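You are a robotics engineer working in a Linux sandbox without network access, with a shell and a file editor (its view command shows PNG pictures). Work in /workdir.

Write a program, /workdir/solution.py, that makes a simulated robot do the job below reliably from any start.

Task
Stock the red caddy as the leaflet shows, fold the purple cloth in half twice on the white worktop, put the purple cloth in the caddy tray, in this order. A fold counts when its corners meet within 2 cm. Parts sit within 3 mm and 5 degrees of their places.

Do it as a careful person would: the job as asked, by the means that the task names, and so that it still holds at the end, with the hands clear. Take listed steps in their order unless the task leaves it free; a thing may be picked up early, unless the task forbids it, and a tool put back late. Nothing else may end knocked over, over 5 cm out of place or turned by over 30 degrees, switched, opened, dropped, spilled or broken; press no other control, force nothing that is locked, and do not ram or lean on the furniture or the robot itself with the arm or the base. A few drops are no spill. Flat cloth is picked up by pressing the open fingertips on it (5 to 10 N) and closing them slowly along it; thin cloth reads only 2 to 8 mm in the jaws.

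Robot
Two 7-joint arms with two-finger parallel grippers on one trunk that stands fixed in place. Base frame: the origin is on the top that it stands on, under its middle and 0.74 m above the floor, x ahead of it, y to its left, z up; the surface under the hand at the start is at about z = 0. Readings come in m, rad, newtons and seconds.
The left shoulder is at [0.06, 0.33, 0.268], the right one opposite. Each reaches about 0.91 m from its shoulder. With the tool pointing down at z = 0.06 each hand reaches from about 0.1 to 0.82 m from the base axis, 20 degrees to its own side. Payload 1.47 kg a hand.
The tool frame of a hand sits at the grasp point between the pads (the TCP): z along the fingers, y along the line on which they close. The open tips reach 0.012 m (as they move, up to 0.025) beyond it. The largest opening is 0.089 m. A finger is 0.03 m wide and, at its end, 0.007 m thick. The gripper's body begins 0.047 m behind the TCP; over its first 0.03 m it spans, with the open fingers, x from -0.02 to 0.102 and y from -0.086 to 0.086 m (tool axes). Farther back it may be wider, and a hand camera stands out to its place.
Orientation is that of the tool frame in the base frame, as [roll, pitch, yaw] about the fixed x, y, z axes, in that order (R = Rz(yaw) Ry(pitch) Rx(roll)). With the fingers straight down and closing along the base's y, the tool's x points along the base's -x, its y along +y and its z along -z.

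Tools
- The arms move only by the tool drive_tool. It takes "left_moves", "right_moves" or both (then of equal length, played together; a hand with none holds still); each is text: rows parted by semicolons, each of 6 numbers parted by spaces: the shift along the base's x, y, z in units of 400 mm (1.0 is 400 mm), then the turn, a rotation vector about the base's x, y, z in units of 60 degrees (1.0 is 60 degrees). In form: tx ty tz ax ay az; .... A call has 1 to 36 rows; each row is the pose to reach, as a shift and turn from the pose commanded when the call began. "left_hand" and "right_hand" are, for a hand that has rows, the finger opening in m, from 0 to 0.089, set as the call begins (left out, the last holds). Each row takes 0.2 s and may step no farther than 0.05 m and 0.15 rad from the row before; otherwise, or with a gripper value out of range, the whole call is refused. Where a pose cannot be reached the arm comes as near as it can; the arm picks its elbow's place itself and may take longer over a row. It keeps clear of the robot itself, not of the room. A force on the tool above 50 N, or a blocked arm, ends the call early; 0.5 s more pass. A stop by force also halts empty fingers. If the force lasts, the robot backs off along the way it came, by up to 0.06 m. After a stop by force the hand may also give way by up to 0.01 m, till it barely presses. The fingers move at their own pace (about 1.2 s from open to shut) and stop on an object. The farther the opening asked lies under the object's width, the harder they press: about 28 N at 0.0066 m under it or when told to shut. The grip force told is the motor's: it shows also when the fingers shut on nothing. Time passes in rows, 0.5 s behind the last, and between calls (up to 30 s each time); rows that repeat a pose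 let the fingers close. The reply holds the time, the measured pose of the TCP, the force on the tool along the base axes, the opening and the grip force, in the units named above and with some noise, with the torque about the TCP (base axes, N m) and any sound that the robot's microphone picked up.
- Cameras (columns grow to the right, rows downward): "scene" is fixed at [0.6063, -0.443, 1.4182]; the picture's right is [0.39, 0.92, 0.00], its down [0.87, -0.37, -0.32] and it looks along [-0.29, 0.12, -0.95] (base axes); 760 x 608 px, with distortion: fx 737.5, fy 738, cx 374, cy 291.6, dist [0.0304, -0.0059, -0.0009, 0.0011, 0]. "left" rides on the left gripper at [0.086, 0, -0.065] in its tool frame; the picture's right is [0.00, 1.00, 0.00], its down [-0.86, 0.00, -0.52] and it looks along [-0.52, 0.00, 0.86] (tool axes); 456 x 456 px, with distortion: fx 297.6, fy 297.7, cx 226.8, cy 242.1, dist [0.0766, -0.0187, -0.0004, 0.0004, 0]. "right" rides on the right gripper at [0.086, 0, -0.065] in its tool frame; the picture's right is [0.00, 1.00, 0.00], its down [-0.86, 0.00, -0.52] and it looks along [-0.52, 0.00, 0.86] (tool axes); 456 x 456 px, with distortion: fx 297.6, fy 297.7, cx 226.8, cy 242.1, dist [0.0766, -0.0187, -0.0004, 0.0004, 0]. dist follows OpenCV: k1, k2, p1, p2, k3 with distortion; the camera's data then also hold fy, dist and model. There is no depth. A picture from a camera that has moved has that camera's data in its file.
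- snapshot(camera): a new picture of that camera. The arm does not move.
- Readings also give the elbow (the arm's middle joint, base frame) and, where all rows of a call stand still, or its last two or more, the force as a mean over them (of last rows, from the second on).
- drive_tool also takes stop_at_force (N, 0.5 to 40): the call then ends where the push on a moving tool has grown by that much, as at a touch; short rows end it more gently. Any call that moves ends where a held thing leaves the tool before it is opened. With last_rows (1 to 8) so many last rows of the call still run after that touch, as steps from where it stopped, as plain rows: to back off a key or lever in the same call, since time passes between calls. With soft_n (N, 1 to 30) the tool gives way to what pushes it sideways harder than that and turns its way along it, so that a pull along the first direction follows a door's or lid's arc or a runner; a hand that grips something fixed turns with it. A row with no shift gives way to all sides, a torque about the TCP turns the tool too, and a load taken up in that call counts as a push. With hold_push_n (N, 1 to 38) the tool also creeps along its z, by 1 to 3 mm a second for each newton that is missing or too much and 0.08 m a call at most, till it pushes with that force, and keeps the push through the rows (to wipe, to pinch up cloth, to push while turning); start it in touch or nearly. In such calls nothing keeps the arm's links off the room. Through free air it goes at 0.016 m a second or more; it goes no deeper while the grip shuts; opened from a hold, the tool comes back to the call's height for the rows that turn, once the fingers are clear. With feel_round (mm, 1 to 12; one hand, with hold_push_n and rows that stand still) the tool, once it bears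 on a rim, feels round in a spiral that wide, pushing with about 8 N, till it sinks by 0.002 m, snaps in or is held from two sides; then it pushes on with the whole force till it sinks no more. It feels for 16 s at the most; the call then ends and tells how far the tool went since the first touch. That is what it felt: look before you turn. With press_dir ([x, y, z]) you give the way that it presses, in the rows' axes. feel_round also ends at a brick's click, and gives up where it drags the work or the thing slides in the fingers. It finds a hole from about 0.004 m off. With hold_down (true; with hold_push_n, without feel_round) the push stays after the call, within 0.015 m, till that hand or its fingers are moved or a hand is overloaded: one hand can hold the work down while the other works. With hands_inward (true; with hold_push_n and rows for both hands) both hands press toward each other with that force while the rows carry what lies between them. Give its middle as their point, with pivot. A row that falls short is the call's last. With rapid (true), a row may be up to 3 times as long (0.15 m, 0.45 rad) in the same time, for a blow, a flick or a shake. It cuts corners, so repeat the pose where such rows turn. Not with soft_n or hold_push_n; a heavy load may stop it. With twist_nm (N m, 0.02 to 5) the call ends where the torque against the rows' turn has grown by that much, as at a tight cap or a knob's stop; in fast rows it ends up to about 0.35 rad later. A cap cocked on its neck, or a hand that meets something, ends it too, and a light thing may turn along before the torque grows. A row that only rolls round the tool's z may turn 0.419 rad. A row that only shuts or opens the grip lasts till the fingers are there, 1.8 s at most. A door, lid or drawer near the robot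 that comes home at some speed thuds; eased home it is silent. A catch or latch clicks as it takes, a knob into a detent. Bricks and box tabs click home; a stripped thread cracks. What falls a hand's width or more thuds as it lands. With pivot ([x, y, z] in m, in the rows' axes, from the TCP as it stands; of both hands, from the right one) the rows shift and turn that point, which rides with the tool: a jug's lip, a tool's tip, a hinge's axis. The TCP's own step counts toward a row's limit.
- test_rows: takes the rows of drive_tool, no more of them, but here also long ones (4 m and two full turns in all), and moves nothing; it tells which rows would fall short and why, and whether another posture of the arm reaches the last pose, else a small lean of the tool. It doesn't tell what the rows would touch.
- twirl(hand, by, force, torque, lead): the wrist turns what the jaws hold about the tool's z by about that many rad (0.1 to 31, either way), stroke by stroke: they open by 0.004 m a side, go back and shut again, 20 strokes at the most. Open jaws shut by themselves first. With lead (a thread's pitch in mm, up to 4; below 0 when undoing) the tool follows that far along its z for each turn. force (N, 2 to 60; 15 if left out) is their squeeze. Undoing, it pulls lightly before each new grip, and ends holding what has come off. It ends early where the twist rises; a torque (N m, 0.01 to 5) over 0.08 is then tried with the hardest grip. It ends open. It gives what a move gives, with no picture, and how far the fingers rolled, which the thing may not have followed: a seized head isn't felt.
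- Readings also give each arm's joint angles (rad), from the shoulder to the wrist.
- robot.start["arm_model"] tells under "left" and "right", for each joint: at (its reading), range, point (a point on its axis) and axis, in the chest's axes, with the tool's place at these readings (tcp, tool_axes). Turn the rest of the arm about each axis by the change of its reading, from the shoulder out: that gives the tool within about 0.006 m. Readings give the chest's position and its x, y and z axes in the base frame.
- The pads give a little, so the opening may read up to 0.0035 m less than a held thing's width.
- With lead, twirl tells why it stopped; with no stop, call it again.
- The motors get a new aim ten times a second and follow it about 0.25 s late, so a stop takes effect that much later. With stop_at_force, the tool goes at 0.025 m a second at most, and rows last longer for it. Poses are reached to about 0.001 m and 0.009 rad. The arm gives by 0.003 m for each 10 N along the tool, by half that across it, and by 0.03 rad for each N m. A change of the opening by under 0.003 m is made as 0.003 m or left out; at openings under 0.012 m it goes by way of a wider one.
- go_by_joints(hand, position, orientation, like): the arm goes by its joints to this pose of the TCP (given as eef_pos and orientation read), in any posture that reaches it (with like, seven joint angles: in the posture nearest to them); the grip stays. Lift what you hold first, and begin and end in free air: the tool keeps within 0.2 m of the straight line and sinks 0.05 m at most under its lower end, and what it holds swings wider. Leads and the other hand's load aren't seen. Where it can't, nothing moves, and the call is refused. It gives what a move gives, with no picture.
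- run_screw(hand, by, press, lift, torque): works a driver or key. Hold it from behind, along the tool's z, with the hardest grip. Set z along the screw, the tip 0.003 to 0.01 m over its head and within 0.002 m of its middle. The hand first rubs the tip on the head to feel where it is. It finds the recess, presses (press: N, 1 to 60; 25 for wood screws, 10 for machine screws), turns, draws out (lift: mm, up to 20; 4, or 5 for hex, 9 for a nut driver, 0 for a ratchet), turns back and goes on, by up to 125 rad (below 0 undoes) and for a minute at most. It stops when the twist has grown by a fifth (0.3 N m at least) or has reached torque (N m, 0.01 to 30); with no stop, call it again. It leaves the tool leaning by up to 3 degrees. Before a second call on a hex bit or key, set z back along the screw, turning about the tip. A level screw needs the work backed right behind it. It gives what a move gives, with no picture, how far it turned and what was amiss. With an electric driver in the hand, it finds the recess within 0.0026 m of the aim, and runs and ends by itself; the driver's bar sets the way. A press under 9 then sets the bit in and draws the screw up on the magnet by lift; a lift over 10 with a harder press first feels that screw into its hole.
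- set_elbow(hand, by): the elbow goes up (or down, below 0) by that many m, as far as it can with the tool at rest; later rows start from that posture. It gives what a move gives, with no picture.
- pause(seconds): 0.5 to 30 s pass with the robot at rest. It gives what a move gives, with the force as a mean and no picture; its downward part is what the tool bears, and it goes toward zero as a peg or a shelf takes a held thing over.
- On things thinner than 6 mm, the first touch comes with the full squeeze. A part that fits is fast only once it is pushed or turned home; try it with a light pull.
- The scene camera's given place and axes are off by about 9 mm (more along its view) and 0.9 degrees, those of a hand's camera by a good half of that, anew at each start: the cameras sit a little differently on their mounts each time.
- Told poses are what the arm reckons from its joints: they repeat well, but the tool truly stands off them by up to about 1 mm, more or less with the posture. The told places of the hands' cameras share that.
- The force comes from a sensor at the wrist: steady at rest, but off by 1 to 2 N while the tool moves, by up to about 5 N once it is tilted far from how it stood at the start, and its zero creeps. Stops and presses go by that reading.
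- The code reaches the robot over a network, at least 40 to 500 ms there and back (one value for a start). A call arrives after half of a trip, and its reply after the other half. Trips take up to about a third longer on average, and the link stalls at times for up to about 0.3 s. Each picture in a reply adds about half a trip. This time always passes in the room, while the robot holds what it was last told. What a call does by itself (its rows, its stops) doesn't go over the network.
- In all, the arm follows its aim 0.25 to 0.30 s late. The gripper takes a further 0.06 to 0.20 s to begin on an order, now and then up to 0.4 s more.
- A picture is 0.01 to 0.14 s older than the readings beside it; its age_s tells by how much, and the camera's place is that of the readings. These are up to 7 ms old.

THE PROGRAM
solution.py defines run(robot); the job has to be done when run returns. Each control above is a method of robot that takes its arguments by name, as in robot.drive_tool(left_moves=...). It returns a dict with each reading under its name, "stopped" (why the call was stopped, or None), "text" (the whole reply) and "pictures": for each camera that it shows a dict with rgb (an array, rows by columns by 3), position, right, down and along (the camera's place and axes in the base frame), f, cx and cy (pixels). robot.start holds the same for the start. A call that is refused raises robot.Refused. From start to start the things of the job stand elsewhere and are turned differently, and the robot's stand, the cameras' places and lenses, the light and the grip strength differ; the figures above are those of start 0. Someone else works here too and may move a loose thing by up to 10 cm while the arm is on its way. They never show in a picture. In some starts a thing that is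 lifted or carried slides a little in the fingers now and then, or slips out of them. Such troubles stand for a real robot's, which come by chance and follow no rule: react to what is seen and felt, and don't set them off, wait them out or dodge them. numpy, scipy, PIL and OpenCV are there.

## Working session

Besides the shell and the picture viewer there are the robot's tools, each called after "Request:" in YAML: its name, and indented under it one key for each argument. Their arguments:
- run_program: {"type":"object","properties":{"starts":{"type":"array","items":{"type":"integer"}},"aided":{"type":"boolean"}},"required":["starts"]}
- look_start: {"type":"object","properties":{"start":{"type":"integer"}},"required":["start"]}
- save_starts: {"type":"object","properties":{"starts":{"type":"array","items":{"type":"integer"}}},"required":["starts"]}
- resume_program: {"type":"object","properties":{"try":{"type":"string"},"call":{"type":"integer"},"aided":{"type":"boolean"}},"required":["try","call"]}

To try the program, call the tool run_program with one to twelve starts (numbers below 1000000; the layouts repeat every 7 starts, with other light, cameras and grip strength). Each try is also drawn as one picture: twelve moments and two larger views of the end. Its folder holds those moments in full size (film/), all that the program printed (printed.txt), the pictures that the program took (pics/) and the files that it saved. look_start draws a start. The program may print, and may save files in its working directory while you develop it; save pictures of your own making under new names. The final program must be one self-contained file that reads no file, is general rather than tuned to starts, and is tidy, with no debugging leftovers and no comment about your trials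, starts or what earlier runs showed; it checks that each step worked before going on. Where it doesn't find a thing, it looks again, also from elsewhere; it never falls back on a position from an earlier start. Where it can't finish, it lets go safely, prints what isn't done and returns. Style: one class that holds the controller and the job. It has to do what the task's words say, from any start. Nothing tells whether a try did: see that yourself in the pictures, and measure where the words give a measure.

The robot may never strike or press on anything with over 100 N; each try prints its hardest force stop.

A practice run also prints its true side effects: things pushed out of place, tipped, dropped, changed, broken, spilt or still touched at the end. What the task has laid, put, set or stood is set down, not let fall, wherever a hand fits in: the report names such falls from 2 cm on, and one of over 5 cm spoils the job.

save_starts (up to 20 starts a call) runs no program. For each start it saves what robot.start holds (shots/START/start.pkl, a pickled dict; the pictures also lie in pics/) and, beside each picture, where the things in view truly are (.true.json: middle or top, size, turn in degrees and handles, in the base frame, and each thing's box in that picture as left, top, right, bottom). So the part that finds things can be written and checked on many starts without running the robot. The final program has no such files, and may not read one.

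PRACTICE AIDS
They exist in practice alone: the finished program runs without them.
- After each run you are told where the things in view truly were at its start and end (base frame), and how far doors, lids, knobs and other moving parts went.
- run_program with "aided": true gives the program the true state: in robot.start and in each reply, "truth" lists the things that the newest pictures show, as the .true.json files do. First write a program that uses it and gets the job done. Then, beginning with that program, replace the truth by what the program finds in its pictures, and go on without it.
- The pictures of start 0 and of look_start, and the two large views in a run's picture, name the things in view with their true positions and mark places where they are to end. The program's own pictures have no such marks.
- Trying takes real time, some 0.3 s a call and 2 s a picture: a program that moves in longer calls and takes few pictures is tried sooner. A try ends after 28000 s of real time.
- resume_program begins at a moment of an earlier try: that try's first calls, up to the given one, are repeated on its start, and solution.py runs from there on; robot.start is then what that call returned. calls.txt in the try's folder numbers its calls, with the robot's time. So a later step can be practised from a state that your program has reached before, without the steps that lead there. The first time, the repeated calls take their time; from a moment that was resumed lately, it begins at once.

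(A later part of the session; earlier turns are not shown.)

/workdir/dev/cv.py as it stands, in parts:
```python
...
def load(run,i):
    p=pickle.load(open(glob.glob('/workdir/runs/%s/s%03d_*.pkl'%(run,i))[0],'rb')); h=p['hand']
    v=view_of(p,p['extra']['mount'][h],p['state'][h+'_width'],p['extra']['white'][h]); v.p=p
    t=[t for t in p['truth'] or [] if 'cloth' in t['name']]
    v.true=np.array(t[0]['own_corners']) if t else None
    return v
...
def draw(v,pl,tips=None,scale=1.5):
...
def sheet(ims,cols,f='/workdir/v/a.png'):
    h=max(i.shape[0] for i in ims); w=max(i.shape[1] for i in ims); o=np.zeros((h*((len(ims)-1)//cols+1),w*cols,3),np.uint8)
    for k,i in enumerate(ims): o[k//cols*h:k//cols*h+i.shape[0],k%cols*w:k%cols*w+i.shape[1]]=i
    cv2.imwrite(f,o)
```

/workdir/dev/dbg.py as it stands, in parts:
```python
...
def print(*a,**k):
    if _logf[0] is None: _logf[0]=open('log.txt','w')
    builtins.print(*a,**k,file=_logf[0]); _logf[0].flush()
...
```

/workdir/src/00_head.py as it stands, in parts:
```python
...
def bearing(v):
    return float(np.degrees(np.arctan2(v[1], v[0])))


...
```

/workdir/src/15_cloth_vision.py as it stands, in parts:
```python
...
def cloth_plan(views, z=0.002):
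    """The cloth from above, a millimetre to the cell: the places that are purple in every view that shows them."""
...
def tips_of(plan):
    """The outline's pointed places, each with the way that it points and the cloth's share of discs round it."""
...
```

```bash
cd /workdir; cat src/30_stock.py
```

```text
    # ------------------------------------------------------------ the caddy

    def search_caddy(self, hand):
        """Looks from one place after another till the caddy shows; returns that view."""
        for eye, side in (((0.42, 0.08, 0.36), -15), ((0.40, -0.12, 0.40), -30), ((0.42, 0.22, 0.40), 15),
                          ((0.45, 0.0, 0.50), 0)):
            view = self.look_from(hand, eye, at_height(eye - 0.2 * heading(side), 0.0), side)
            if view is None:
                continue
            self.white[hand] = self.white[hand] * white_of(view)
            view = self.look(hand)
            place = rough_caddy(view)
            if place is not None:
                self.caddy = place
                return view
        raise Trouble("the caddy was not found")

    def calibrate(self, hand):
        """Finds the caddy, and from its rims seen from several sides how the hand's camera truly sits."""
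        for height in (0.24, 0.28, 0.21):
            self.mount[hand] = np.zeros(6)
            views = [self.search_caddy(hand)]
            row = on_caddy(self.caddy, 0.0, 0.0, RIM_Z)
            for across_row, along_row, lower in ((0.18, 0.14, 0.0), (0.11, 0.0, 0.03), (0.12, -0.16, 0.0)):
                eye = on_caddy(self.caddy, across_row, along_row, height - lower)
                views.append(self.look_from(hand, eye, row, bearing(eye - row)))
            fit = fit_caddy([view for view in views if view is not None], self.caddy, PARTS)
            self.shift(hand, UP * (0.28 - self.aim[hand][0][2]))
            if fit is not None and fit[2] < 0.4:
                self.mount[hand], self.caddy = fit[:2]
                return
        raise Trouble("the caddy's sockets could not be measured")

    def refind_caddy(self, part=None):
        """Finds the caddy anew from over its tray, whatever stands in it or is held."""
        eye = on_caddy(self.caddy, 0.2, 0.0, 0.33)
        self.glide(*aimed(eye, on_caddy(self.caddy, 0.06, 0.0, 0.0), self.caddy[2]), part, within=0.05)
        view = self.look("right")
        place, score = match_rims(view, self.caddy, PARTS, 0.004)
        if score < 0.3:
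            place = rough_caddy(view)
            if place is None:
                raise Trouble("the caddy is not where it was")
            place = match_rims(view, place, PARTS, 0.02)[0]
        refitted = refit_caddy(view, place, PARTS, self.hidden_in(view, part))
        self.caddy = place if refitted is None else refitted

    def hidden_in(self, view, part):
        """The pixels that the stocked parts and the held one hide."""
        position, axes = self.pose("right")
        hidden = np.zeros_like(view.free)
        for other in self.stocked:
            hidden |= covered_by(view, above_rim(other), at_height(self.seat(other), RIM_Z), UP)
        if part is not None:
            hidden |= covered_by(view, part, position + axes @ self.held[0], axes @ self.held[1])
        return hidden

    def seat(self, part):
        return on_caddy(self.caddy, 0.0, part.seat, FLOOR_Z)

    def in_caddy(self, places, out):
        """Whether places lie over the caddy, no farther than `out` from its row toward the tray."""
        across_row, along_row, _ = np.transpose((places - at_height(self.caddy, 0.0)) @ tool(self.caddy[2]))
        return (across_row > -TRAY[0]) & (across_row < out) & (np.abs(along_row) < TRAY[3])

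    def obstacles(self, but=None):
        """Posts for the parts, wherever they are, and for the caddy's walls and its row."""
        posts = [BRACKET]
        for part in PARTS:
            if part in self.stocked:
                posts += posts_of(part, self.seat(part))
            elif part is not but and part.name in self.loose:
                posts += posts_of(part, *self.loose[part.name])
        along, out = np.arange(TRAY[2], TRAY[3] + 0.004, 0.007), np.arange(-TRAY[0], TRAY[1], 0.007)
        walls = [(x, y) for x in (-TRAY[0], 0.0, TRAY[0] - 0.002, TRAY[1] + 0.002) for y in along]
        walls += [(x, y) for x in out for y in (TRAY[2] - 0.002, TRAY[3] + 0.002)]
        return posts + [(*on_caddy(self.caddy, x, y, 0.0)[:2], 0.003, RIM_Z) for x, y in walls]

    # ------------------------------------------------------------ finding the parts

    def survey(self, wide):
        """Looks over the worktop from several sides and notes where the loose parts are."""
        places = [(-20, 0.40), (-45, 0.40), (-70, 0.40), (-95, 0.40)]
        if wide:
            places = [(68, 0.66), (52, 0.55), (35, 0.45), (8, 0.40)] + places
        self.shift("right", UP * max(0.25 - self.aim["right"][0][2], 0.0), jaws=JAWS_OPEN)
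        views = [self.look("right") for way, radius in places
                 if self.swing("right", self.around("right", way, radius, 0.3), tool(way))]
        grid = plan_grid(WORKTOP[0], WORKTOP[1] if wide else (WORKTOP[1][0], -0.1), 0.004, 0.0).reshape(-1, 3)
        for x, y, radius, _ in TALL:
            grid = grid[np.hypot(grid[:, 0] - x, grid[:, 1] - y) > radius + 0.01]
        on_row = grid[self.in_caddy(grid, TRAY[0])] + UP * RIM_Z
        coarse = plan_grid(*WORKTOP, 0.015, 0.015).reshape(-1, 3)
        purple, shown = (sum(pick(view.free & mask, project(view, coarse)) for view, mask in zip(views, masks))
                         for masks in ([view.masks["purple"] for view in views], [True] * len(views)))
        self.heap = [(x, y, 0.012, HEAP_Z) for x, y, _ in coarse[purple > 0.5 * shown]]
        self.loose = {}
        for part in sorted(PARTS, key=lambda p: p.paint[0][0] == "white"):
            if part in self.stocked:
                pose = (self.seat(part), UP)
            else:
                *pose, score = best_pose(views, part, *standing_poses(np.vstack([grid, on_row])))
                if wide and score < 0.5:
                    *lying, lying_score = best_pose(views, part, *lying_poses(part, grid[::2], (0.002, 0.022), 15))
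                    pose, score = (lying, lying_score) if lying_score > score else (pose, score)
                if score < 0.25:
                    continue
                self.loose[part.name] = tuple(pose)
            for view in views:
                view.free &= ~(covered_by(view, part, *pose) & ~view.masks["white"])

    def refresh(self, view, wanted):
        """Checks the standing parts against a new view; returns whether the wanted one was seen."""
        seen = False
        for part in PARTS:
            foot, axis = self.loose.get(part.name, (None, None))
            if foot is None or axis[2] < 0.98 or not paint_share(view, part, foot[None], axis[None])[1][0]:
                continue
            for spread in (0.012, 0.125):
                places = plan_grid(foot[:2] - spread, foot[:2] + spread, 0.002, foot[2]).reshape(-1, 3)
                found, _, score = best_pose([view], part, *standing_poses(places))
                if score > 0.45:
                    found = fit_part([view], part, lambda v: (found + np.r_[v, 0.0], UP), np.full(2, 0.01))[0]
                    self.loose[part.name] = (found, UP)
                    seen |= part is wanted
                    break
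        return seen

    def measure_lying(self, part):
        """Looks at a fallen part from close by and from several sides; returns its foot and axis."""
        foot, axis = self.loose[part.name]
        middle = foot + axis * height_of(part) / 2
        out = middle - self.base("right")
        ahead = np.interp(np.hypot(*out[:2]), (0.12, 0.3), (0.22, 0.12))
        views = []
        for side in bearing(out) + np.array([-45, -10, 30, -75, -105, 60, -130]):
            if len(views) < 3:
                views += filter(None, [self.look_from("right", middle + ahead * heading(side) + UP * 0.27, middle, side)])
        if len(views) < 2:
            raise Trouble(f"the hand can't get a look at the fallen {part.name}")
        places = plan_grid(middle[:2] - 0.045, middle[:2] + 0.045, 0.004, 0.0).reshape(-1, 3)
        foot, axis, _ = best_pose(views, part, *lying_poses(part, places, np.arange(0.002, 0.045, 0.007), 10))
        floor = FLOOR_Z * self.in_caddy(middle, TRAY[1])
        *pose, score = max((fit_lying(views, part, end, way, floor)
                            for end, way in ((foot, axis), (foot + axis * height_of(part), -axis))), key=lambda f: f[2])
        if score < 0.45:
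            raise Trouble(f"the fallen {part.name} is not where it was")
        self.loose[part.name] = tuple(pose)
        return pose

    def measure_held(self, part, view):
        """Corrects the held part's foot and axis in the tool frame by a view."""
        if self.opening("right") < part.grip * 0.55:
            raise Trouble(f"the {part.name} slipped out of the hand")
        position, axes = self.pose("right")
        foot, axis = self.held
        pads = float((UP * 0.008 - foot) @ axis)
        slide, tilt, aside = (g.reshape(-1, 1) for g in np.meshgrid(
            np.arange(-0.004, 0.02, 0.0007), np.radians(np.arange(-5, 5.1, 0.5)), (-0.0008, 0.0, 0.0008)))
        sideways = np.cross((0, 1, 0), axis)
        tilted = unit(axis + tilt * sideways)
        feet = foot + pads * axis - (pads + slide) * tilted + aside * sideways
        foot, axis, _ = best_pose([view], part, position + feet @ axes.T, tilted @ axes.T)
        foot, axis, share = fit_part([view], part, bent(foot, axis, pads),
                                     np.array([0.0005, 0.0005, 0.001, 0.01, 0.01]), reaches=(3, 2))
        if share > 0.4:
            self.held = (foot - position) @ axes, axis @ axes

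    # ------------------------------------------------------------ handling the parts

    def route(self, goal):
        """A line for the right hand that keeps off its column, the worktop's edges and the parts that stand about."""
        start = self.aim["right"][0]
        if np.hypot(*(goal - start)[:2]) < 0.1:
            return np.array([start, goal])
        grid = plan_grid(*WORKTOP, 0.01, 0.0)
        cost = 1 + 30000 * nearness(np.linalg.norm(grid - self.base("right"), axis=2), 0.205)
        cost += 80 * nearness(np.minimum(grid[..., :2] - WORKTOP[0], WORKTOP[1] - grid[..., :2]).min(2), 0.2)
        for x, y, _, _ in TALL:
            cost += 300 * nearness(np.linalg.norm(grid - (x, y, 0), axis=2), 0.15)
        for foot in [foot for foot, _ in self.loose.values()] + [self.seat(part) for part in self.stocked]:
            cost += 60 * nearness(np.linalg.norm((grid - foot)[..., :2], axis=2), 0.12)
        cost += 30 * nearness(np.linalg.norm(grid - on_caddy(self.caddy, 0.0, TRAY[2], 0.0), axis=2), 0.14)
        return cheapest_way(grid, cost, start, goal)

    def glide(self, position, axes, part=None, jaws=None, within=0.004):
        """Takes the right hand to a pose: up, across no higher than needed, and down; slowly if it holds a part."""
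        points = hand_points(jaws or self.opening("right"))[::3]
        if part is not None:
            points = np.vstack([points, part_points(part, *self.held)])
        step = 0.035 if part is None else 0.016
        poses = [self.aim["right"]] + self.along("right", self.route(position), axes, step)
        posts = np.array(self.obstacles() + self.heap)
        heights = []
        for at, turned in poses:
            spread = points @ turned.T
            over = cdist(posts[:, :2], (at + spread)[:, :2]) < posts[:, 2:3] + 0.022
            heights.append(np.max(over * posts[:, 3:] - spread[:, 2]) + (0.035 if part is None else 0.02))
        heights = np.maximum(ndimage.maximum_filter1d(heights, 3), [at[2] for at, _ in poses])
        heights = np.max(heights - 0.02 * np.abs(np.subtract.outer(*[np.arange(len(poses))] * 2)), axis=1)
        path = [(at_height(at, z), turned) for (at, turned), z in zip(poses, heights)]
        if self.move("right", *path, (position, axes), step=step + 0.011, jaws=jaws, rest=1):
            raise Trouble(self.state["stopped"])
        if not self.arrived("right", position, within):
            raise Trouble("the right hand could not get to its place")

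    def best_grasp(self, options, opening, part):
        """Of (cost, position, axes) options, the cheapest that the arm reaches, with room for the fingers to close."""
        points = np.vstack([hand_points(opening), hand_points(min(opening, part.grip))])
        posts = [post for post in self.obstacles(but=part) + TALL if np.hypot(*(options[0][1][:2] - post[:2])) < 0.22]
        ranked = []
        for cost, position, axes in options:
            roll = wrap(bearing(position - self.base("right")) - yaw_of(axes))
            room = clearance(points @ axes.T + position, posts)
            cost += sum(nearness(np.linalg.norm(position - p) + 0.05 * np.linalg.norm(axes - a), 0.05) for p, a in self.tried)
            if room > 0.0015 and abs(roll) < 168:
                ranked.append((cost + abs(roll) / 900 - min(room, 0.012) / 0.02, position, axes))
        line = self.route(at_height(options[0][1], max(options[0][1][2] + 0.06, 0.2)))
        for _, position, axes in sorted(ranked, key=lambda option: option[0])[:16]:
            if self.reaches("right", *self.along("right", line, axes, 0.035)[::-4][::-1], (position, axes), (line[-1], axes)):
                self.tried.append((position, axes))
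                return position, axes
        return None

    def take(self, part, position, axes):
        """Lowers the open hand round a part and closes on it."""
        if self.move("right", (position, axes), step=0.01, stop_at_force=4, rest=1):
            raise Trouble(f"the hand met something on its way down to the {part.name}")
        self.set_jaws("right", 0.0)
        if not part.grip * 0.75 < self.opening("right") < part.grip + 0.002:
            raise Trouble(f"the {part.name} was not between the fingers")
        foot, axis = self.loose.pop(part.name)
        self.held = (foot - position) @ axes * (1, 0, 1), unit(axis @ axes * (1, 0, 1))

    def pick_standing(self, part):
        """Takes a standing part by its top."""
        opening = min(part.grip + 0.024, JAWS_OPEN)
        for _ in range(4):
            foot = self.loose[part.name][0]
            pads = foot + UP * (height_of(part) - part.depth - 0.008)
            out = foot - self.base("right")
            least = np.interp(np.hypot(*out[:2]), (0.11, 0.14, 0.2, 0.21), (20, 14, 7, 0))
            options = []
            for lean in (least, least + 8, least + 16):
                for roll in range(-150, 151, 15) if lean == 0 else range(-30, 31, 15):
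                    axes = tool(bearing(out) + roll, lean)
                    options.append((lean / 30 + abs(roll) / 600, pads - 0.008 * axes[:, 2], axes))
            grasp = self.best_grasp(options, opening, part)
            if grasp is None:
                raise Trouble(f"there is no room to take the {part.name}")
            position, axes = grasp
            above = at_height(position, foot[2] + height_of(part) + 0.045)
            self.glide(above + unit(out) * least / 700, axes, jaws=opening)
            if not self.refresh(self.look("right"), part):
                raise Trouble(f"the {part.name} is not where it was")
            moved = self.loose[part.name][0] - foot
            if np.linalg.norm(moved) < 0.008:
                self.move("right", (above + moved - UP * 0.01, axes))
                return self.take(part, position + moved, axes)
        raise Trouble(f"the {part.name} does not stay put")

    def carried_to(self, foot, axes, axis=UP):
        """The tool pose, turned as little as may be from `axes`, that has the held part at `foot` along `axis`."""
        way = np.cross(axes @ self.held[1], axis)
        axes = turn(unit(way) * np.arctan2(np.linalg.norm(way), axes @ self.held[1] @ axis)) @ axes
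        return foot - axes @ self.held[0], axes

    def let_go(self, part, gap, away):
        self.held = None
        self.set_jaws("right", min(part.grip + gap, JAWS_OPEN))
        self.shift("right", away, step=0.025)

    def set_in_tray(self, part):
        """Sets the held part down in the middle of the tray by touch: upright if the grasp allows, else on its side."""
        foot = on_caddy(self.caddy, 0.135, -0.02, FLOOR_Z)
        way = bearing(foot - self.base("right"))
        axes, axis = tool(way - 15, 30 * self.held[0][0] / height_of(part)), UP
        if self.held[1][2] > -0.5:
            camera_at_top = self.held[1][0] > 0
            axes, axis = tool(way - 145 * camera_at_top), heading(way + (-145 if camera_at_top else 180))
            foot = on_caddy(self.caddy, 0.16, 0.02, FLOOR_Z + part.grip / 2) - axis * height_of(part) / 2
        position, axes = self.carried_to(foot, axes, axis)
        self.glide(position + UP * 0.04, axes, part)
        self.measure_held(part, self.look("right"))
        position, axes = self.carried_to(foot, axes, axis)
        self.move("right", (position + UP * 0.03, axes), (position - UP * 0.012, axes), step=0.004, stop_at_force=2)
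        self.let_go(part, 0.03, -0.05 * axes[:, 2] + UP * 0.03)
        self.loose[part.name] = (foot, axis)

    def pick_lying(self, part, ways):
        """Takes a fallen part in an early one of these ways (height up it, yaw from its axis, lean, roll) that fits."""
        foot, axis = self.loose[part.name]
        for opening in (part.grip + 0.018, part.grip + 0.008):
            options = []
            for height, yaw, lean, roll in ways:
                axes = turn(axis * np.radians(roll)) @ tool(bearing(axis) + yaw, lean)
                lowest = (hand_points(part.grip) @ axes.T)[:, 2].min()
                depth = min(part.grip / 2 - 0.003, 0.014 + abs(lean) / 4000 + abs(roll) / 2000) + 0.012 * abs(axis[2])
                options.append((len(options) / 60,
                                foot + axis * height - axes[:, 2] * (depth + lowest) / axes[2, 2], axes))
            grasp = self.best_grasp(options, opening, part)
            if grasp is not None:
                self.glide(grasp[0] + UP * (part.grip + 0.015), grasp[1], jaws=opening)
                self.take(part, *grasp)
                return True
        return False

    def roll_free(self, part):
        """Rolls a fallen part away from what it lies against, with the shut fingers on its back."""
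        foot, axis = self.loose[part.name]
        posts, side = self.obstacles(but=part) + TALL, heading(bearing(axis) + 90)
        side = max(side, -side, key=lambda s: clearance(part_points(part, foot + 0.03 * s, axis), posts))
        top = foot + axis * height_of(part) * 0.45 + UP * (part.grip / 2 + tip_reach(0.0))
        options = [(abs(ahead), top + ahead * side, tool(bearing(side) + yaw))
                   for yaw in (0, 180) for ahead in (-0.005, 0.0, 0.005, 0.008)]
        grasp = self.best_grasp(options, 0.0, part)
        if grasp is None:
            raise Trouble(f"there is no room to get at the fallen {part.name}")
        self.glide(grasp[0] + UP * 0.02, grasp[1], jaws=0.0)
        self.shift("right", -UP * 0.028, step=0.002, stop_at_force=2)
        stroke = 2 * (0.013 - (grasp[0] - top) @ side)
        self.shift("right", np.zeros(3), hold_push_n=4, rest=3)
        self.shift("right", side * stroke, step=0.002, hold_push_n=4, rest=4)
        self.shift("right", UP * 0.02, step=0.004)
        self.loose[part.name] = (foot + side * stroke / 2, axis)

    def stand_up(self, part):
        """Stands a fallen part up in the tray; where it lies awkwardly, it is first laid there the right way round."""
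        length = height_of(part)
        for _ in range(5):
            foot, axis = self.measure_lying(part)
            hard = max(foot[2], foot[2] + axis[2] * length) < FLOOR_Z + part.grip / 2 + 0.003
            if hard and self.pick_lying(part, [(length * 0.76, 180, lean, 0) for lean in (-45, -38)]):
                return self.set_in_tray(part)
            if self.pick_lying(part, [(length * share, yaw, lean, roll)
                                      for lean, roll in ((0, 0), (0, 12), (0, -12), (20, 0), (-20, 0), (0, 24), (0, -24))
                                      for share in (0.5, 0.65, 0.35, 0.78) for yaw in (180, 0)]):
                self.set_in_tray(part)
            else:
                self.roll_free(part)
            self.shift("right", UP * max(0.22 - self.aim["right"][0][2], 0.0), jaws=JAWS_OPEN)
        raise Trouble(f"the fallen {part.name} could not be stood up")

    def socket_pose(self, part):
        """The tool pose that seats the held part, or holds it a few millimetres short where the hand needs that."""
        options = []
        for yaw in range(-180, 180, 6):
            position, axes = self.carried_to(self.seat(part), tool(yaw))
            options += [(short / 0.015, position + UP * short, axes) for short in (0.0, 0.005, 0.01)]
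        return self.best_grasp(options, part.grip + 0.008, part)

    def insert(self, part, position, axes):
        """Measures part and socket from beside the socket, then lowers the part into it."""
        short = round((position + axes @ self.held[0])[2] - FLOOR_Z, 4)
        refound = False
        for attempt in range(4):
            beside = self.carried_to(on_caddy(self.caddy, 0.065, part.seat, RIM_Z + 0.025), axes)
            if np.linalg.norm(beside[0] - self.aim["right"][0]) < 0.08:
                self.move("right", beside, step=0.016, rest=1)
            else:
                self.glide(*beside, part)
            view = self.look("right")
            self.measure_held(part, view)
            position, axes = self.pose("right")
            place = refit_caddy(view, self.caddy, PARTS, self.hidden_in(view, part))
            if place is not None:
                self.caddy = place
            elif not refound:
                refound = True
                self.refind_caddy(part)
                continue
            drift = self.aim["right"][0] - position, turn_between(axes, self.aim["right"][1])
            position, axes = self.carried_to(self.seat(part), axes)
            position, axes = position + drift[0], turn(drift[1]) @ axes
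            over = position + UP * (RIM_Z - FLOOR_Z + 0.012)
            if self.move("right", (over + UP * 0.008, axes), (over, axes), step=0.016, rest=1) \
                    or not self.arrived("right", over):
                raise Trouble(f"the {part.name} did not get over its socket")
            self.move("right", (position + UP * (short or -0.003), axes), step=0.005, stop_at_force=3, rest=1)
            if self.opening("right") < part.grip * 0.55:
                raise Trouble(f"the {part.name} slipped out of the hand")
            if attempt and (self.pose("right")[0] - position)[2] > 0.02:
                self.move("right", self.aim["right"], hold_push_n=8, feel_round=3, press_dir=[0, 0, -1], rest=2)
                self.move("right", (at_height(self.aim["right"][0], position[2] + short), axes),
                          step=0.005, stop_at_force=3)
            if (self.pose("right")[0] - position)[2] < 0.016:
                self.let_go(part, 0.012, UP * max(0.185 - position[2], 0.06))
                return self.shift("right", 0.1 * heading(self.caddy[2] - 30))
            self.shift("right", UP * 0.02)
        raise Trouble(f"the {part.name} does not go into its socket")

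    def is_seated(self, part):
        """Whether the part shows in its socket, seen from over the tray."""
        places = np.vstack([self.seat(part) + plan_grid((-0.003, -0.003), (0.0035, 0.0035), 0.001, rise).reshape(-1, 3)
                            for rise in RIM_Z - FLOOR_Z + np.arange(0.0, 0.045, 0.002)])
        for along_row in min(part.seat, 0.03) + np.array([0.0, -0.05]):
            eye = on_caddy(self.caddy, 0.19, along_row, 0.28)
            self.glide(*aimed(eye, self.seat(part) + UP * 0.02, bearing(eye - self.seat(part))), jaws=JAWS_OPEN, within=0.05)
            foot, _, score = best_pose([self.look("right")], above_rim(part), *standing_poses(places))
            if score > 0.4 and foot[2] < RIM_Z + 0.009:
                return True
        return False

    def stock_part(self, part):
        if part.name not in self.loose:
            raise Trouble(f"the {part.name} was not found")
        if self.loose[part.name][1][2] < 0.98:
            self.stand_up(part)
        self.pick_standing(part)
        target = self.socket_pose(part)
        if target is None:
            self.set_in_tray(part)
            self.pick_standing(part)
            target = self.socket_pose(part)
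        if target is None:
            raise Trouble(f"the hand has no room at the {part.name}'s socket")
        self.insert(part, *target)
        if not self.is_seated(part):
            raise Trouble(f"the {part.name} does not show in its socket")

    def free_hand(self, part):
        """After a mishap: sets down what the right hand still holds, and opens it."""
        self.shift("right", np.zeros(3), rest=4)
        if self.held is not None and self.opening("right") > part.grip * 0.55:
            try:
                self.set_in_tray(part)
            except Trouble:
                self.shift("right", -UP * 0.2 * (self.opening("right") > part.grip * 0.55), step=0.005, stop_at_force=2)
        self.let_go(part, 0.03, UP * 0.06)
        self.shift("right", UP * max(0.22 - self.aim["right"][0][2], 0.0))
        self.swing("right", self.around("right", 35, 0.4, 0.27), tool(35))

    def stock(self):
        self.survey(wide=False)
        for part in PARTS:
            self.tried = []
            for attempt in range(9):
                try:
                    if attempt:
                        self.free_hand(part)
                        if self.is_seated(part):
                            break
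                        self.survey(wide=True)
                    self.stock_part(part)
                    break
                except Trouble as trouble:
                    print(f"Trying again: {trouble}")
            else:
                raise Trouble(f"the {part.name} could not be stocked")
            self.loose.pop(part.name, None)
            self.stocked.append(part)
```

```bash
cd /workdir; for n in 2 3 4 5 6 7 8 9 10 11; do echo "--- c$n"; cat dev/c$n.py; done | cut -c1-220; cat dev/cv.py; cat dev/pics.py; ls runs | tail -5
```

```text
--- c2
def run(robot):
    spy,j=resumed(robot,27)
    R=tool(0,15); R0=tool(0,0)
    yl,yr=-0.14,-0.36
    path(j,[(0.3,0.36),(0.16,0.34),(0.16,0.27)],yl,yr,R,R,rest=3); scene(spy,'touch'); hands(j)
    j.drive({'left':[tipped([0.28,yl,0.11],R0),tipped([0.40,yl,0.012],R0)],'right':[tipped([0.28,yr,0.11],R0),tipped([0.40,yr,0.012],R0)]},step=0.02,rest=2); scene(spy,'down'); hands(j)
    j.drive({h:[j.aim[h]] for h in HANDS},jaws={h:0.04 for h in HANDS}); j.look('left'); j.look('right'); corners(spy,'open')
    j.drive({h:[(j.aim[h][0]+UP*0.12,j.aim[h][1])] for h in HANDS},step=0.02,jaws={h:0.04 for h in HANDS}); j.look('left'); j.look('right'); corners(spy,'up')
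    j.set_jaws('right',0.089)
    overview(j,spy,'flat')
    print('real',time.time()-spy.t0)
--- c3
def run(robot):
    spy,j=resumed(robot,27)
    c=scene(spy,'start')
    RL=tool(-5,0)
    j.swing('right',*tipped([0.25,-0.5,0.2],tool(-30)))
    pl=np.array([0.343,-0.237,0])
    j.swing('left',*tipped(pl+UP*0.08,RL)); j.look('left')
    pinch(j,'left',pl,RL,0.03); j.look('left')
    j.move('left',tipped(pl+(0.01,0.02,0.03),RL),step=0.015,rest=1); j.look('left'); c=corners(spy,'left up')
    j.move('left',tipped([0.35,-0.14,0.05],RL),step=0.015,rest=1); j.look('left'); c=corners(spy,'left away')
    j.swing('right',np.array([0.33,-0.38,0.2]),tool(-20)); j.look('right')
    print('real',time.time()-spy.t0)
--- c4
def run(robot):
    spy,j=resumed(robot,27)
    c=scene(spy,'start')
    t=tip_near(j,'right',at_height(c[3],0),-60); R=tool(bearing(t.out))
    print(pinch2(j,'right',at_height(t.at,0)-0.02*t.out,R))
    RL,RR=tool(90),tool(-90)
    j.drive({'left':[tipped([0.33,-0.12,0.1],tool(30)),tipped([0.30,-0.11,0.34],RL)],'right':[tipped([0.32,-0.37,0.1],tool(-70)),tipped([0.30,-0.35,0.34],RR)]},step=0.025,rest=5)
    taut(j,1.5,most=10); scene(spy,'taut'); j.look('left'); j.look('right'); hands(j)
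    print('real',time.time()-spy.t0)
--- c5
def run(robot):
    spy,j=resumed(robot,27)
    RL,RR=tool(90),tool(-90)
    yl,yr=-0.083,-0.363
    path(j,[(0.3,0.33),(0.18,0.33)],yl,yr,RL,tool(-90,10,0),rest=6,step=0.03); scene(spy,'back'); hands(j)
    path(j,[(0.185,0.28)],yl,yr,RL,tool(-90,10,0),rest=1,step=0.015); scene(spy,'touch')
    path(j,[(0.25,0.21),(0.33,0.12),(0.41,0.045),(0.475,0.01)],yl,yr,RL,RR,step=0.02,rest=2); scene(spy,'down'); hands(j)
    release(j); 
    overview(j,spy,'flat')
    print('real',time.time()-spy.t0)
--- c6
def run(robot):
    spy,j=resumed(robot,27)
    RL,RR=tool(90),tool(-90)
    yl,yr=j.aim['left'][0][1],j.aim['right'][0][1]
    path(j,[(0.435,0.17),(0.435,0.10)],yl,yr,RL,RR,step=0.02,rest=2); c=scene(spy,'hang')
    path(j,[(0.39,0.06),(0.33,0.025),(0.24,0.008)],yl,yr,RL,RR,step=0.012,rest=2); c=scene(spy,'down'); hands(j)
    release(j)
    overview(j,spy,'folded'); print(gaps(corners(spy)))
    print(j.swing('right',*tipped([0.25,-0.24,0.03],tool(180))))
    print(j.swing('left',*tipped([0.47,-0.24,0.03],tool(0,20))))
    for lean in (0,10,20,30):
        for d in (0.10,0.115,0.13,0.145,0.16):
            r=j.robot.test_rows(left_moves=j.rows_text('left',[tipped([0.47,-0.24,0.03],tool(0,lean)),tipped([0.25+d,-0.24,0.03],tool(0,lean))]))
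            print(lean,d,r['text'][:200].replace('\n',' '))
    print('real',time.time()-spy.t0)
--- c7
def run(robot):
    spy,j=resumed(robot,27)
    c=scene(spy,'start'); at=at_height(c[1],0)
    def close(tag):
        j.swing('right',*aimed(at+(0.10,-0.02,0.07),at,-10)); spy.tag=tag; j.look('right'); corners(spy,tag)
    j.swing('right',*tipped(at+UP*0.1,tool(0))); j.set_jaws('right',0.06)
    close('before')
    R=tool(45); out=heading(135)
    j.move('right',tipped(at-0.014*out+UP*0.04,R),jaws=0.0,rest=4)
    j.move('right',tipped(at-0.014*out+UP*0.012,R),rest=1)
    j.shift('right',-UP*0.03,step=0.004,stop_at_force=4); j.move('right',j.aim['right'],rest=35,hold_push_n=20); j.move('right',j.aim['right'],rest=35,hold_push_n=20); j.look('right'); corners(spy,'pressed')
    j.shift('right',UP*0.05,jaws=0.0); j.set_jaws('right',0.06); close('after press')
    RL,RR=tool(90),tool(-90)
    yl,yr=-0.085-0.014,-0.398+0.014; x=0.189+0.155
    j.shift('right',UP*0.1)
    j.swing('right',*tipped([x,yr,0.15],RR)); j.swing('left',*tipped([x,yl,0.15],RL))
    pinch_both(j,{'left':(np.array([x,yl,0]),RL),'right':(np.array([x,yr,0]),RR)})
    path(j,[(x-0.03,0.18)],yl,yr,RL,RR,step=0.02,rest=5); c=scene(spy,'hang'); j.look('left')
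    print('real',time.time()-spy.t0)
--- c8
def run(robot):
    spy,j=resumed(robot,27)
    q,_=quadrangle(cloth_plan([j.look('right')])); q=q[np.argsort(q[:,0])]
    near,far=q[:2].mean(0),q[2:].mean(0); way=unit(far-near); a=bearing(way); print(near,far)
    RL,RR=tool(a),tool(a+180)
    pr,pl=near+0.012*way,far-0.012*way
    print(j.swing('right',*tipped(pr+UP*0.05,RR)))
    print(j.swing('left',*tipped(pl+0.05*way+(0,0.04,0.09),RL)))
    j.drive({h:[j.aim[h]] for h in HANDS},jaws={h:0.04 for h in HANDS})
    j.move('left',tipped(pl+0.04*way+UP*0.05,RL),tipped(pl+UP*0.05,RL),step=0.01,stop_at_force=3); print(j.state['text'][:400]); hands(j); scene(spy,'near')
    if not j.arrived('left',tipped(pl+UP*0.05,RL)[0]): return
    pinch_both(j,{'left':(pl,RL),'right':(pr,RR)}); j.look('left'); j.look('right'); corners(spy,'pinched')
    j.drive({'left':[tipped(pl+UP*0.17,RL)],'right':[tipped(pr+UP*0.17,RR)]},step=0.015,rest=3); print(gaps(scene(spy,'hang'))); j.look('left'); j.look('right'); hands(j)
    print('real',time.time()-spy.t0)
--- c9
def run(robot):
    spy,j=resumed(robot,27)
    RL,RR=tool(0),tool(180); off=(j.aim['left'][0]-j.aim['right'][0])/2*(1,0,0); x=0.316
    pairpath(j,[(x+0.01,-0.335,0.17),(x+0.01,-0.335,0.155)],off,RL,RR,step=0.02,rest=5); print(gaps(scene(spy,'hang'))); hands(j)
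    pairpath(j,[(x+0.005,-0.29,0.12)],off,RL,RR,step=0.008); print(gaps(scene(spy,'touch')))
    pairpath(j,[(x,-0.225,0.07),(x,-0.16,0.025),(x,-0.12,0.008)],off,RL,RR,step=0.01,rest=2); print(gaps(scene(spy,'down'))); hands(j); j.look('left')
    release(j)
    j.move('left',(j.aim['left'][0]+(0.02,0.1,0.08),RL))
    overview(j,spy,'folded'); print(gaps(corners(spy)))
    print('real',time.time()-spy.t0)
--- c10
def run(robot):
    spy,j=resumed(robot,27)
    RL,RR=tool(90),tool(-90)
    yl,yr=-0.088,-0.369
    def hang(tag):
        path(j,[(0.3,0.31)],yl,yr,RL,RR,rest=8,step=0.02); spy.tag=tag; j.look('left'); scene(spy,tag)
    hang('start')
    for d in (0.278,0.268,0.255):
        path(j,[(0.25,0.31)],yl,yr,RL,RR,step=0.02)
        path(j,[(0.31,d),(0.37,d)],yl,yr,RL,RR,step=0.01,rest=1); j.look('left'); scene(spy,'sweep %.3f'%d)
        path(j,[(0.38,0.31)],yl,yr,RL,RR,step=0.02); hang('after %.3f'%d)
    print('real',time.time()-spy.t0)
--- c11
def run(robot):
    spy,j=resumed(robot,27)
    q,_=quadrangle(cloth_plan([j.look('right')],0.006)); q=q[np.argsort(q[:,1])]; print(q.tolist())
    a,b=q[:2].mean(0),q[2:].mean(0); way=unit(b-a); R=tool(bearing(way)-90)
    j.swing('right',*tipped([0.3,-0.5,0.2],tool(0)))
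    p=a+0.004*way
    j.swing('left',*tipped(p+UP*0.06,R)); j.look('left')
    print(pinch2(j,'left',p,R)); j.look('left'); print(gaps(corners(spy,'pinched')))
    j.move('left',tipped(p+0.06*way+UP*0.08,R),tipped(p+0.13*way+UP*0.17,R),step=0.015,rest=2); j.look('left'); print(gaps(scene(spy,'hang')))
    R=tool(0); x=0.26
    j.move('left',tipped([0.3,-0.1,0.22],R),tipped([x,0.21,0.22],R),tipped([x,0.21,0.158],R),step=0.025,rest=4); j.look('left'); print(gaps(scene(spy,'over')))
    j.move('left',*[tipped([x,y,z],R) for y,z in ((0.17,0.125),(0.11,0.075),(0.05,0.028),(0.015,0.012))],step=0.01,rest=2); j.look('left'); print(gaps(scene(spy,'down')))
    release(j,['left'],0.035,0.2); j.look('left'); print(gaps(scene(spy,'end')))
    print('real',time.time()-spy.t0)
import sys,glob,pickle,numpy as np,cv2
sys.path.insert(0,'/workdir')
import os
src=''.join(open(f).read() for f in ['/workdir/src/00_head.py','/workdir/src/10_vision.py']+glob.glob('/workdir/src/15_*.py'))
exec(src)
np.set_printoptions(precision=4, suppress=True, linewidth=170)
def load(run,i):
    p=pickle.load(open(glob.glob('/workdir/runs/%s/s%03d_*.pkl'%(run,i))[0],'rb')); h=p['hand']
    v=view_of(p,p['extra']['mount'][h],p['state'][h+'_width'],p['extra']['white'][h]); v.p=p
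    t=[t for t in p['truth'] or [] if 'cloth' in t['name']]
    v.true=np.array(t[0]['own_corners']) if t else None
    return v
def bgr(rgb,g=200): return np.ascontiguousarray(np.clip(rgb[...,::-1]*g,0,255).astype(np.uint8))
def plan(v,low=(0.05,-0.5),high=(0.45,-0.03),step=0.0005,z=0.002):
    g=plan_grid(low,high,step,z); im=bgr(sample(v.rgb,project(v,g)),260)
    if v.true is not None:
        for k,c in enumerate(v.true):
            q=(int((c[1]-low[1])/step),int((c[0]-low[0])/step)); cv2.circle(im,q,5,(0,255,255),1); cv2.putText(im,str(k),(q[0]+6,q[1]),0,0.5,(0,255,255),1)
    return im
def draw(v,pl,tips=None,scale=1.5):
    im=bgr(sample(v.rgb,project(v,pl.grid)),240); im=cv2.resize(im,None,fx=scale,fy=scale)
    P=lambda c:tuple(int(x) for x in ((np.array(c)-pl.grid[0,0])[1::-1]/0.001+0.5)*scale)
    for c in pl.outline[::3]: im[P(c)[::-1]]=(0,0,255)
    if v.true is not None:
        for k,c in enumerate(v.true): cv2.circle(im,P(c),4,(0,160,255),1); cv2.putText(im,str(k),P(c+0.004),0,0.4,(0,160,255),1)
    for t in tips or []:
        cv2.line(im,P(t.at),P(t.at+0.015*t.out),(0,150,0),1); cv2.putText(im,' '.join('%d'%(100*s) for s in t.shares),P(t.at+0.02*t.out-(0,0.02,0)),0,0.4,(0,100,0),1)
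    return im
def sheet(ims,cols,f='/workdir/v/a.png'):
    h=max(i.shape[0] for i in ims); w=max(i.shape[1] for i in ims); o=np.zeros((h*((len(ims)-1)//cols+1),w*cols,3),np.uint8)
    for k,i in enumerate(ims): o[k//cols*h:k//cols*h+i.shape[0],k%cols*w:k%cols*w+i.shape[1]]=i
    cv2.imwrite(f,o)
import sys,glob,pickle,numpy as np,cv2
# usage: pics.py cols scale run:idx run:idx ...
cols=int(sys.argv[1]); sc=float(sys.argv[2]); ims=[]
for a in sys.argv[3:]:
    if a.endswith(('.png','.jpg')): im=cv2.imread(a); lab=a[-18:]
    else:
        r,i=a.split(':'); f=glob.glob('/workdir/runs/%s/s%03d_*.pkl'%(r,int(i)))[0]; p=pickle.load(open(f,'rb')); im=np.ascontiguousarray(np.array(p['rgb'])[...,::-1]); lab='%s %s %s'%(r[-7:],i,p['tag'])
    im=cv2.resize(im,None,fx=sc*456/im.shape[0],fy=sc*456/im.shape[0],interpolation=cv2.INTER_AREA); cv2.putText(im,lab,(3,12),0,0.4,(0,255,255),1); ims.append(im)
h=max(i.shape[0] for i in ims); w=max(i.shape[1] for i in ims); o=np.zeros((h*((len(ims)-1)//cols+1),w*cols,3),np.uint8)
for k,i in enumerate(ims): o[k//cols*h:k//cols*h+i.shape[0],k%cols*w:k%cols*w+i.shape[1]]=i
cv2.imwrite('/workdir/v/a.png',o)
031_start27
032_start27
033_start27
034_start27
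035_start27
```

View /workdir/start0/pics/000_scene.png

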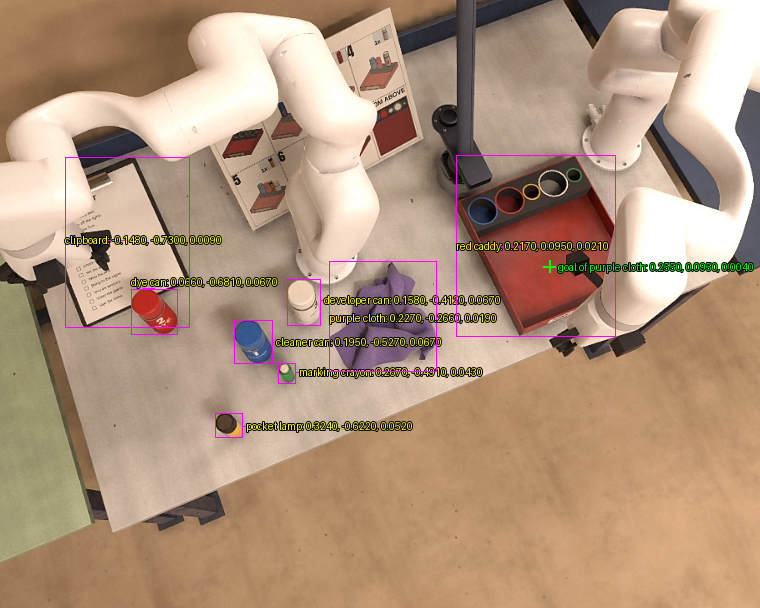

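```bash
cd /workdir; ls runs/031_start27 runs/011_start27 | head -60; tail -5 runs/031_start27/log.txt; python3 - <<'E'
import json,glob
for s in (0,1,2,3,4,5,6):
    t=json.load(open(glob.glob(f'shots/{s}/pics/*scene*.true.json')[0]))
    t=t if isinstance(t,list) else t.get('things',t)
    for x in t:
        if 'cloth' in x['name'] or 'caddy' in x['name']: print(s,{k:v for k,v in x.items() if k not in('box',)} if s==0 else (x['name'],x.get('own_corners'),x.get('middle'),x.get('turn')))
E
```

```text
runs/011_start27:
calls.txt
film
film.png
log.txt
pics
printed.txt
s000_left.pkl
s001_left.pkl
s002_left.pkl
s003_left.pkl
s004_right.pkl
s005_right.pkl
s006_right.pkl
s007_right.pkl
s008_right.pkl
s009_right.pkl
s010_right.pkl
s011_right.pkl
s012_right.pkl
s013_right.pkl
s014_right.pkl
s015_right.pkl
s016_right.pkl
s017_right.pkl
s018_right.pkl
s019_right.pkl
s020_right.pkl
s021_right.pkl
s022_right.pkl
s023_right.pkl
s024_right.pkl
s025_right.pkl
s026_right.pkl
s027_right.pkl
s028_right.pkl
s029_right.pkl
s030_right.pkl
s031_right.pkl
s032_right.pkl
s033_right.pkl
s034_right.pkl
s035_right.pkl
s036_right.pkl
s037_right.pkl
s038_right.pkl
s039_right.pkl
s040_right.pkl
s041_right.pkl
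solution.py

runs/031_start27:
calls.txt
film
film.png
log.txt
pics
printed.txt
s000_scene.pkl
s001_scene.pkl
    right [ 0.2484 -0.2645  0.033 ] w 0.0036 F [0.5, -0.3, 1.0] q [ 0.73 -0.59 -0.68  3.16 -0.7   0.58 -2.39]
[371 s4] folded [[397, -117, 1], [385, -128, 11], [394, -116, 15], [399, -126, 1]] open 0.26 top 0.019
[371 s4]  [[397, -117, 1], [385, -128, 11], [394, -116, 15], [399, -126, 1]] open 0.26 top 0.019
01:19 02:14 03:9 12:16 13:17 23:18
real 127.94812297821045
0 {'name': 'purple cloth', 'centre': [0.227, -0.266, 0.019], 'corners': [[0.313, -0.36, 0.019], [0.315, -0.201, 0.019], [0.13, -0.217, 0.018], [0.223, -0.389, 0.002]], 'top_z': 0.061, 'own_corners': [[0.198, -0.319, 0.001], [0.143, -0.22, 0.001], [0.334, -0.243, 0.001], [0.223, -0.389, 0.002]], 'lies_open': 0.28}
0 {'name': 'caddy tray', 'top': [0.255, 0.095, 0.004], 'size': [0.26, 0.218], 'yaw': 90.0}
0 {'name': 'red caddy', 'centre': [0.217, 0.095, 0.021], 'size': [0.268, 0.3, 0.042], 'yaw': 90.0, 'tilt': 0, 'foot_top_z': [0.0, 0.042]}
1 ('purple cloth', [[0.198, -0.319, 0.001], [0.143, -0.22, 0.001], [0.334, -0.243, 0.001], [0.223, -0.389, 0.002]], None, None)
1 ('caddy tray', None, None, None)
1 ('red caddy', None, None, None)
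2 ('purple cloth', [[0.198, -0.319, 0.001], [0.143, -0.22, 0.001], [0.334, -0.242, 0.001], [0.223, -0.389, 0.002]], None, None)
2 ('caddy tray', None, None, None)
2 ('red caddy', None, None, None)
3 ('purple cloth', [[0.198, -0.319, 0.001], [0.143, -0.22, 0.001], [0.334, -0.243, 0.001], [0.223, -0.389, 0.002]], None, None)
3 ('caddy tray', None, None, None)
3 ('red caddy', None, None, None)
4 ('purple cloth', [[0.198, -0.319, 0.001], [0.143, -0.22, 0.001], [0.334, -0.242, 0.001], [0.223, -0.389, 0.002]], None, None)
4 ('caddy tray', None, None, None)
4 ('red caddy', None, None, None)
5 ('purple cloth', [[0.198, -0.319, 0.001], [0.143, -0.22, 0.001], [0.334, -0.243, 0.001], [0.223, -0.389, 0.002]], None, None)
5 ('caddy tray', None, None, None)
5 ('red caddy', None, None, None)
6 ('purple cloth', [[0.198, -0.319, 0.001], [0.143, -0.22, 0.001], [0.334, -0.242, 0.001], [0.223, -0.389, 0.002]], None, None)
6 ('caddy tray', None, None, None)
6 ('red caddy', None, None, None)
```

```bash
cd /workdir; ls runs; for r in 022 025 026 033; do echo == $r; ls runs/${r}_start27/*.pkl | xargs -n1 basename | tr '\n' ' '; grep -v "^   " runs/${r}_start27/log.txt | cut -c1-170; done; cat dev/cals.py | cut -c1-200; cat dev/t7.py
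```

```text
002_start1
003_start5
004_start5
005_start3
006_start3
007_start3
008_start0
009_start0
010_start20
010_start21
010_start22
010_start23
011_start24
011_start25
011_start26
011_start27
011_start28
011_start29
011_start30
011_start31
011_start32
011_start33
011_start34
011_start35
012_start20
012_start21
012_start23
013_start20
013_start21
013_start22
013_start23
013_start24
013_start25
013_start26
014_start20
014_start22
014_start23
014_start24
014_start25
014_start26
014_start30
014_start31
014_start33
015_start21
015_start27
015_start28
015_start29
015_start32
015_start34
016_start32
016_start35
016_start36
016_start37
016_start38
016_start39
016_start40
017_start41
017_start42
017_start43
017_start44
017_start45
017_start46
018_start27
019_start27
020_start27
021_start27
022_start27
023_start27
024_start27
025_start27
026_start27
027_start27
028_start27
029_start27
030_start27
031_start27
032_start27
033_start27
034_start27
035_start27
== 022
s000_scene.pkl s001_left.pkl s002_left.pkl s003_left.pkl s004_left.pkl s005_right.pkl [183 s0] start [[198, -319, 1], [143, -220, 1], [334, -242, 1], [223, -389, 2]] open 0.28 top 0.061
pinch left 0.0015 [ 0.3455 -0.2372  0.0247]
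[200 s3] left up [[198, -319, 1], [143, -220, 1], [335, -215, 27], [223, -389, 2]] open 0.28 top 0.061
[204 s4] left away [[193, -316, 1], [143, -234, 1], [332, -138, 47], [321, -399, 2]] open 0.39 top 0.059
real 45.419039249420166
== 025
s000_scene.pkl s001_right.pkl s002_scene.pkl s003_left.pkl s004_right.pkl [206 s0] start [[193, -316, 1], [143, -234, 1], [332, -138, 47], [321, -399, 2]] open 0.39 top 0.059
0.0024
taut 0.2856218654094955 3.5
[233 s2] taut [[326, -387, 50], [294, -91, 61], [300, -103, 341], [298, -385, 355]] open 0.1 top 0.355
real 81.13468265533447
== 026
s000_scene.pkl s001_scene.pkl s002_scene.pkl s003_right.pkl [237 s0] back [[231, -380, 48], [179, -88, 50], [180, -97, 330], [183, -375, 347]] open 0.12 top 0.347
[239 s1] touch [[211, -389, 1], [184, -93, 1], [185, -97, 280], [188, -375, 298]] open 0.12 top 0.298
[245 s2] down [[190, -399, 1], [182, -89, 1], [475, -97, 10], [475, -376, 27]] open 0.91 top 0.027
[255 s3] flat [[189, -398, 1], [193, -89, 1], [402, -88, -85], [419, -395, -89]] open 0.73 top 0.009
real 34.89108967781067
== 033
s000_scene.pkl s001_scene.pkl s002_scene.pkl s003_left.pkl s004_right.pkl   [345.5]  drive_tool left [ 0.3847 -0.2916  0.1952] w 0.0048 F [0.0, -0.3, -0.3] q [ 1.08  1.14  0.03  0.38 -0.02  1.63  1.09] SHORT 
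  [345.5]  drive_tool right [ 0.2489 -0.297   0.194 ] w 0.0033 F [0.5, -0.7, -0.3] q [ 0.83 -1.24 -0.52  2.88 -0.49  1.48 -2.44] SHORT 
[346 s0] hang [[398, -303, 22], [394, -287, 31], [396, -284, 28], [401, -303, 26]] open 0.05 top 0.184
01:19 02:20 03:5 12:5 13:18 23:20
[348 s1] touch [[398, -303, 1], [384, -283, 1], [400, -281, 1], [400, -321, 1]] open 0.12 top 0.133
01:24 02:22 03:18 12:16 13:41 23:40
[354 s2] down [[400, -265, 6], [385, -250, 1], [401, -249, 1], [398, -265, 8]] open 0.25 top 0.024
01:22 02:17 03:3 12:16 13:21 23:18
[366 s4] folded [[400, -265, 6], [385, -250, 1], [401, -248, 1], [398, -265, 8]] open 0.26 top 0.018
[366 s4]  [[400, -265, 6], [385, -250, 1], [401, -248, 1], [398, -265, 8]] open 0.26 top 0.018
01:22 02:18 03:3 12:16 13:21 23:19
real 124.49260544776917
CALS={26: {'left': [[192.0, 183.0, 167.0], [-0.00109, -0.001, -0.00296, -0.00464, 0.00785, 0.00036], [0.10752, 0.0952, 0.27396]], 'right': [[203.0, 193.0, 176.0], [0.00067, 0.00099, 0.01311, -0.00116,
exec(open('/workdir/dev/t6.py').read().split('for d,i,k')[0])
res={}
for d in sorted(glob.glob('runs/015*')):
  for p in load(d):
    if p['tag']!='is_seated': continue
    view=V(p); T={t['name']:t for t in p['truth']}
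    for k,part in enumerate(PARTS):
        seat=on_caddy(p['extra']['caddy'],0,part.seat,FLOOR_Z)
        places = np.vstack([seat + plan_grid((-0.003, -0.003), (0.0035, 0.0035), 0.001, rise).reshape(-1, 3) for rise in RIM_Z - FLOOR_Z + np.arange(0.0, 0.045, 0.002)])
        if not paint_share(view,above_rim(part),(seat+UP*0.0375)[None],UP[None])[1][0]: continue
        foot,_,sc=best_pose([view],above_rim(part),*standing_poses(places))
        true=NAMES[k] in T and np.linalg.norm(np.array(T[NAMES[k]]['centre'])[:2]-seat[:2])<0.01
        res.setdefault((part.name,bool(true)),[]).append((sc,foot[2]-RIM_Z))
for k,v in sorted(res.items()): v=np.array(v); P(k,len(v),'score',np.percentile(v[:,0],[0,10,50,100]).round(2),'dz',np.percentile(v[:,1],[0,50,100]).round(3))
# why no 45 degree grasp
st=pickle.load(open('shots/0/start.pkl','rb'))
class R: start=st
j=Job(R()); j.caddy=np.array([0.107,0.095,0.]); j.stocked=PARTS[:1]; part=PARTS[1]
foot,axis=np.array([0.2716,0.138,0.03]),unit([-0.41,-0.912,0])
axes=tool(bearing(axis)+180,-45); lowest=(hand_points(part.grip)@axes.T)[:,2].min(); depth=min(0.023,0.012+45/4000)
pos=foot+axis*0.109-axes[:,2]*(depth+lowest)/axes[2,2]; P(pos,lowest,clearance(hand_points(0.07)@axes.T+pos,j.obstacles()+TALL),j.posture('right',pos,axes))
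```

```bash
cd /workdir; cat > /tmp/a.py <<'E'
exec(open('/workdir/dev/cv.py').read())
ims=[]
for run,i in (('011_start27',6),('022_start27',1),('022_start27',5),('026_start27',3)):
    try: v=load(run,i)
    except Exception as e: print(run,i,e); continue
    pl=cloth_plan([v]); 
    if pl is None: print('none',run,i); continue
    ims.append(draw(v,pl,tips_of(pl),1.3)); print(run,i,v.eye,[(t.at[:2].round(3).tolist(),round(bearing(t.out)),t.shares.round(2).tolist()) for t in tips_of(pl)])
sheet(ims,2)
E
python3 /tmp/a.py | cut -c1-700
```

```text
011_start27 6 'NoneType' object is not subscriptable
022_start27 1 [ 0.4331 -0.2413  0.1672] [([0.075, -0.313], -144, [0.3799999952316284, 0.3400000035762787, 0.28999999165534973]), ([0.335, -0.241], -60, [0.2800000011920929, 0.20000000298023224, 0.27000001072883606])]
022_start27 5 [ 0.411  -0.4043  0.2668] [([0.102, -0.193], 173, [0.38999998569488525, 0.3499999940395355, 0.33000001311302185]), ([0.114, -0.26], -173, [0.38999998569488525, 0.3499999940395355, 0.33000001311302185]), ([0.32, -0.398], -69, [0.33000001311302185, 0.2800000011920929, 0.27000001072883606])]
026_start27 3 [ 0.374  -0.2352  0.3479] [([0.19, -0.397], -129, [0.36000001430511475, 0.28999999165534973, 0.27000001072883606]), ([0.41, -0.394], -51, [0.4099999964237213, 0.33000001311302185, 0.28999999165534973]), ([0.413, -0.087], 39, [0.36000001430511475, 0.30000001192092896, 0.2800000011920929]), ([0.189, -0.094], 154, [0.4000000059604645, 0.3799999952316284, 0.3400000035762787])]
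```

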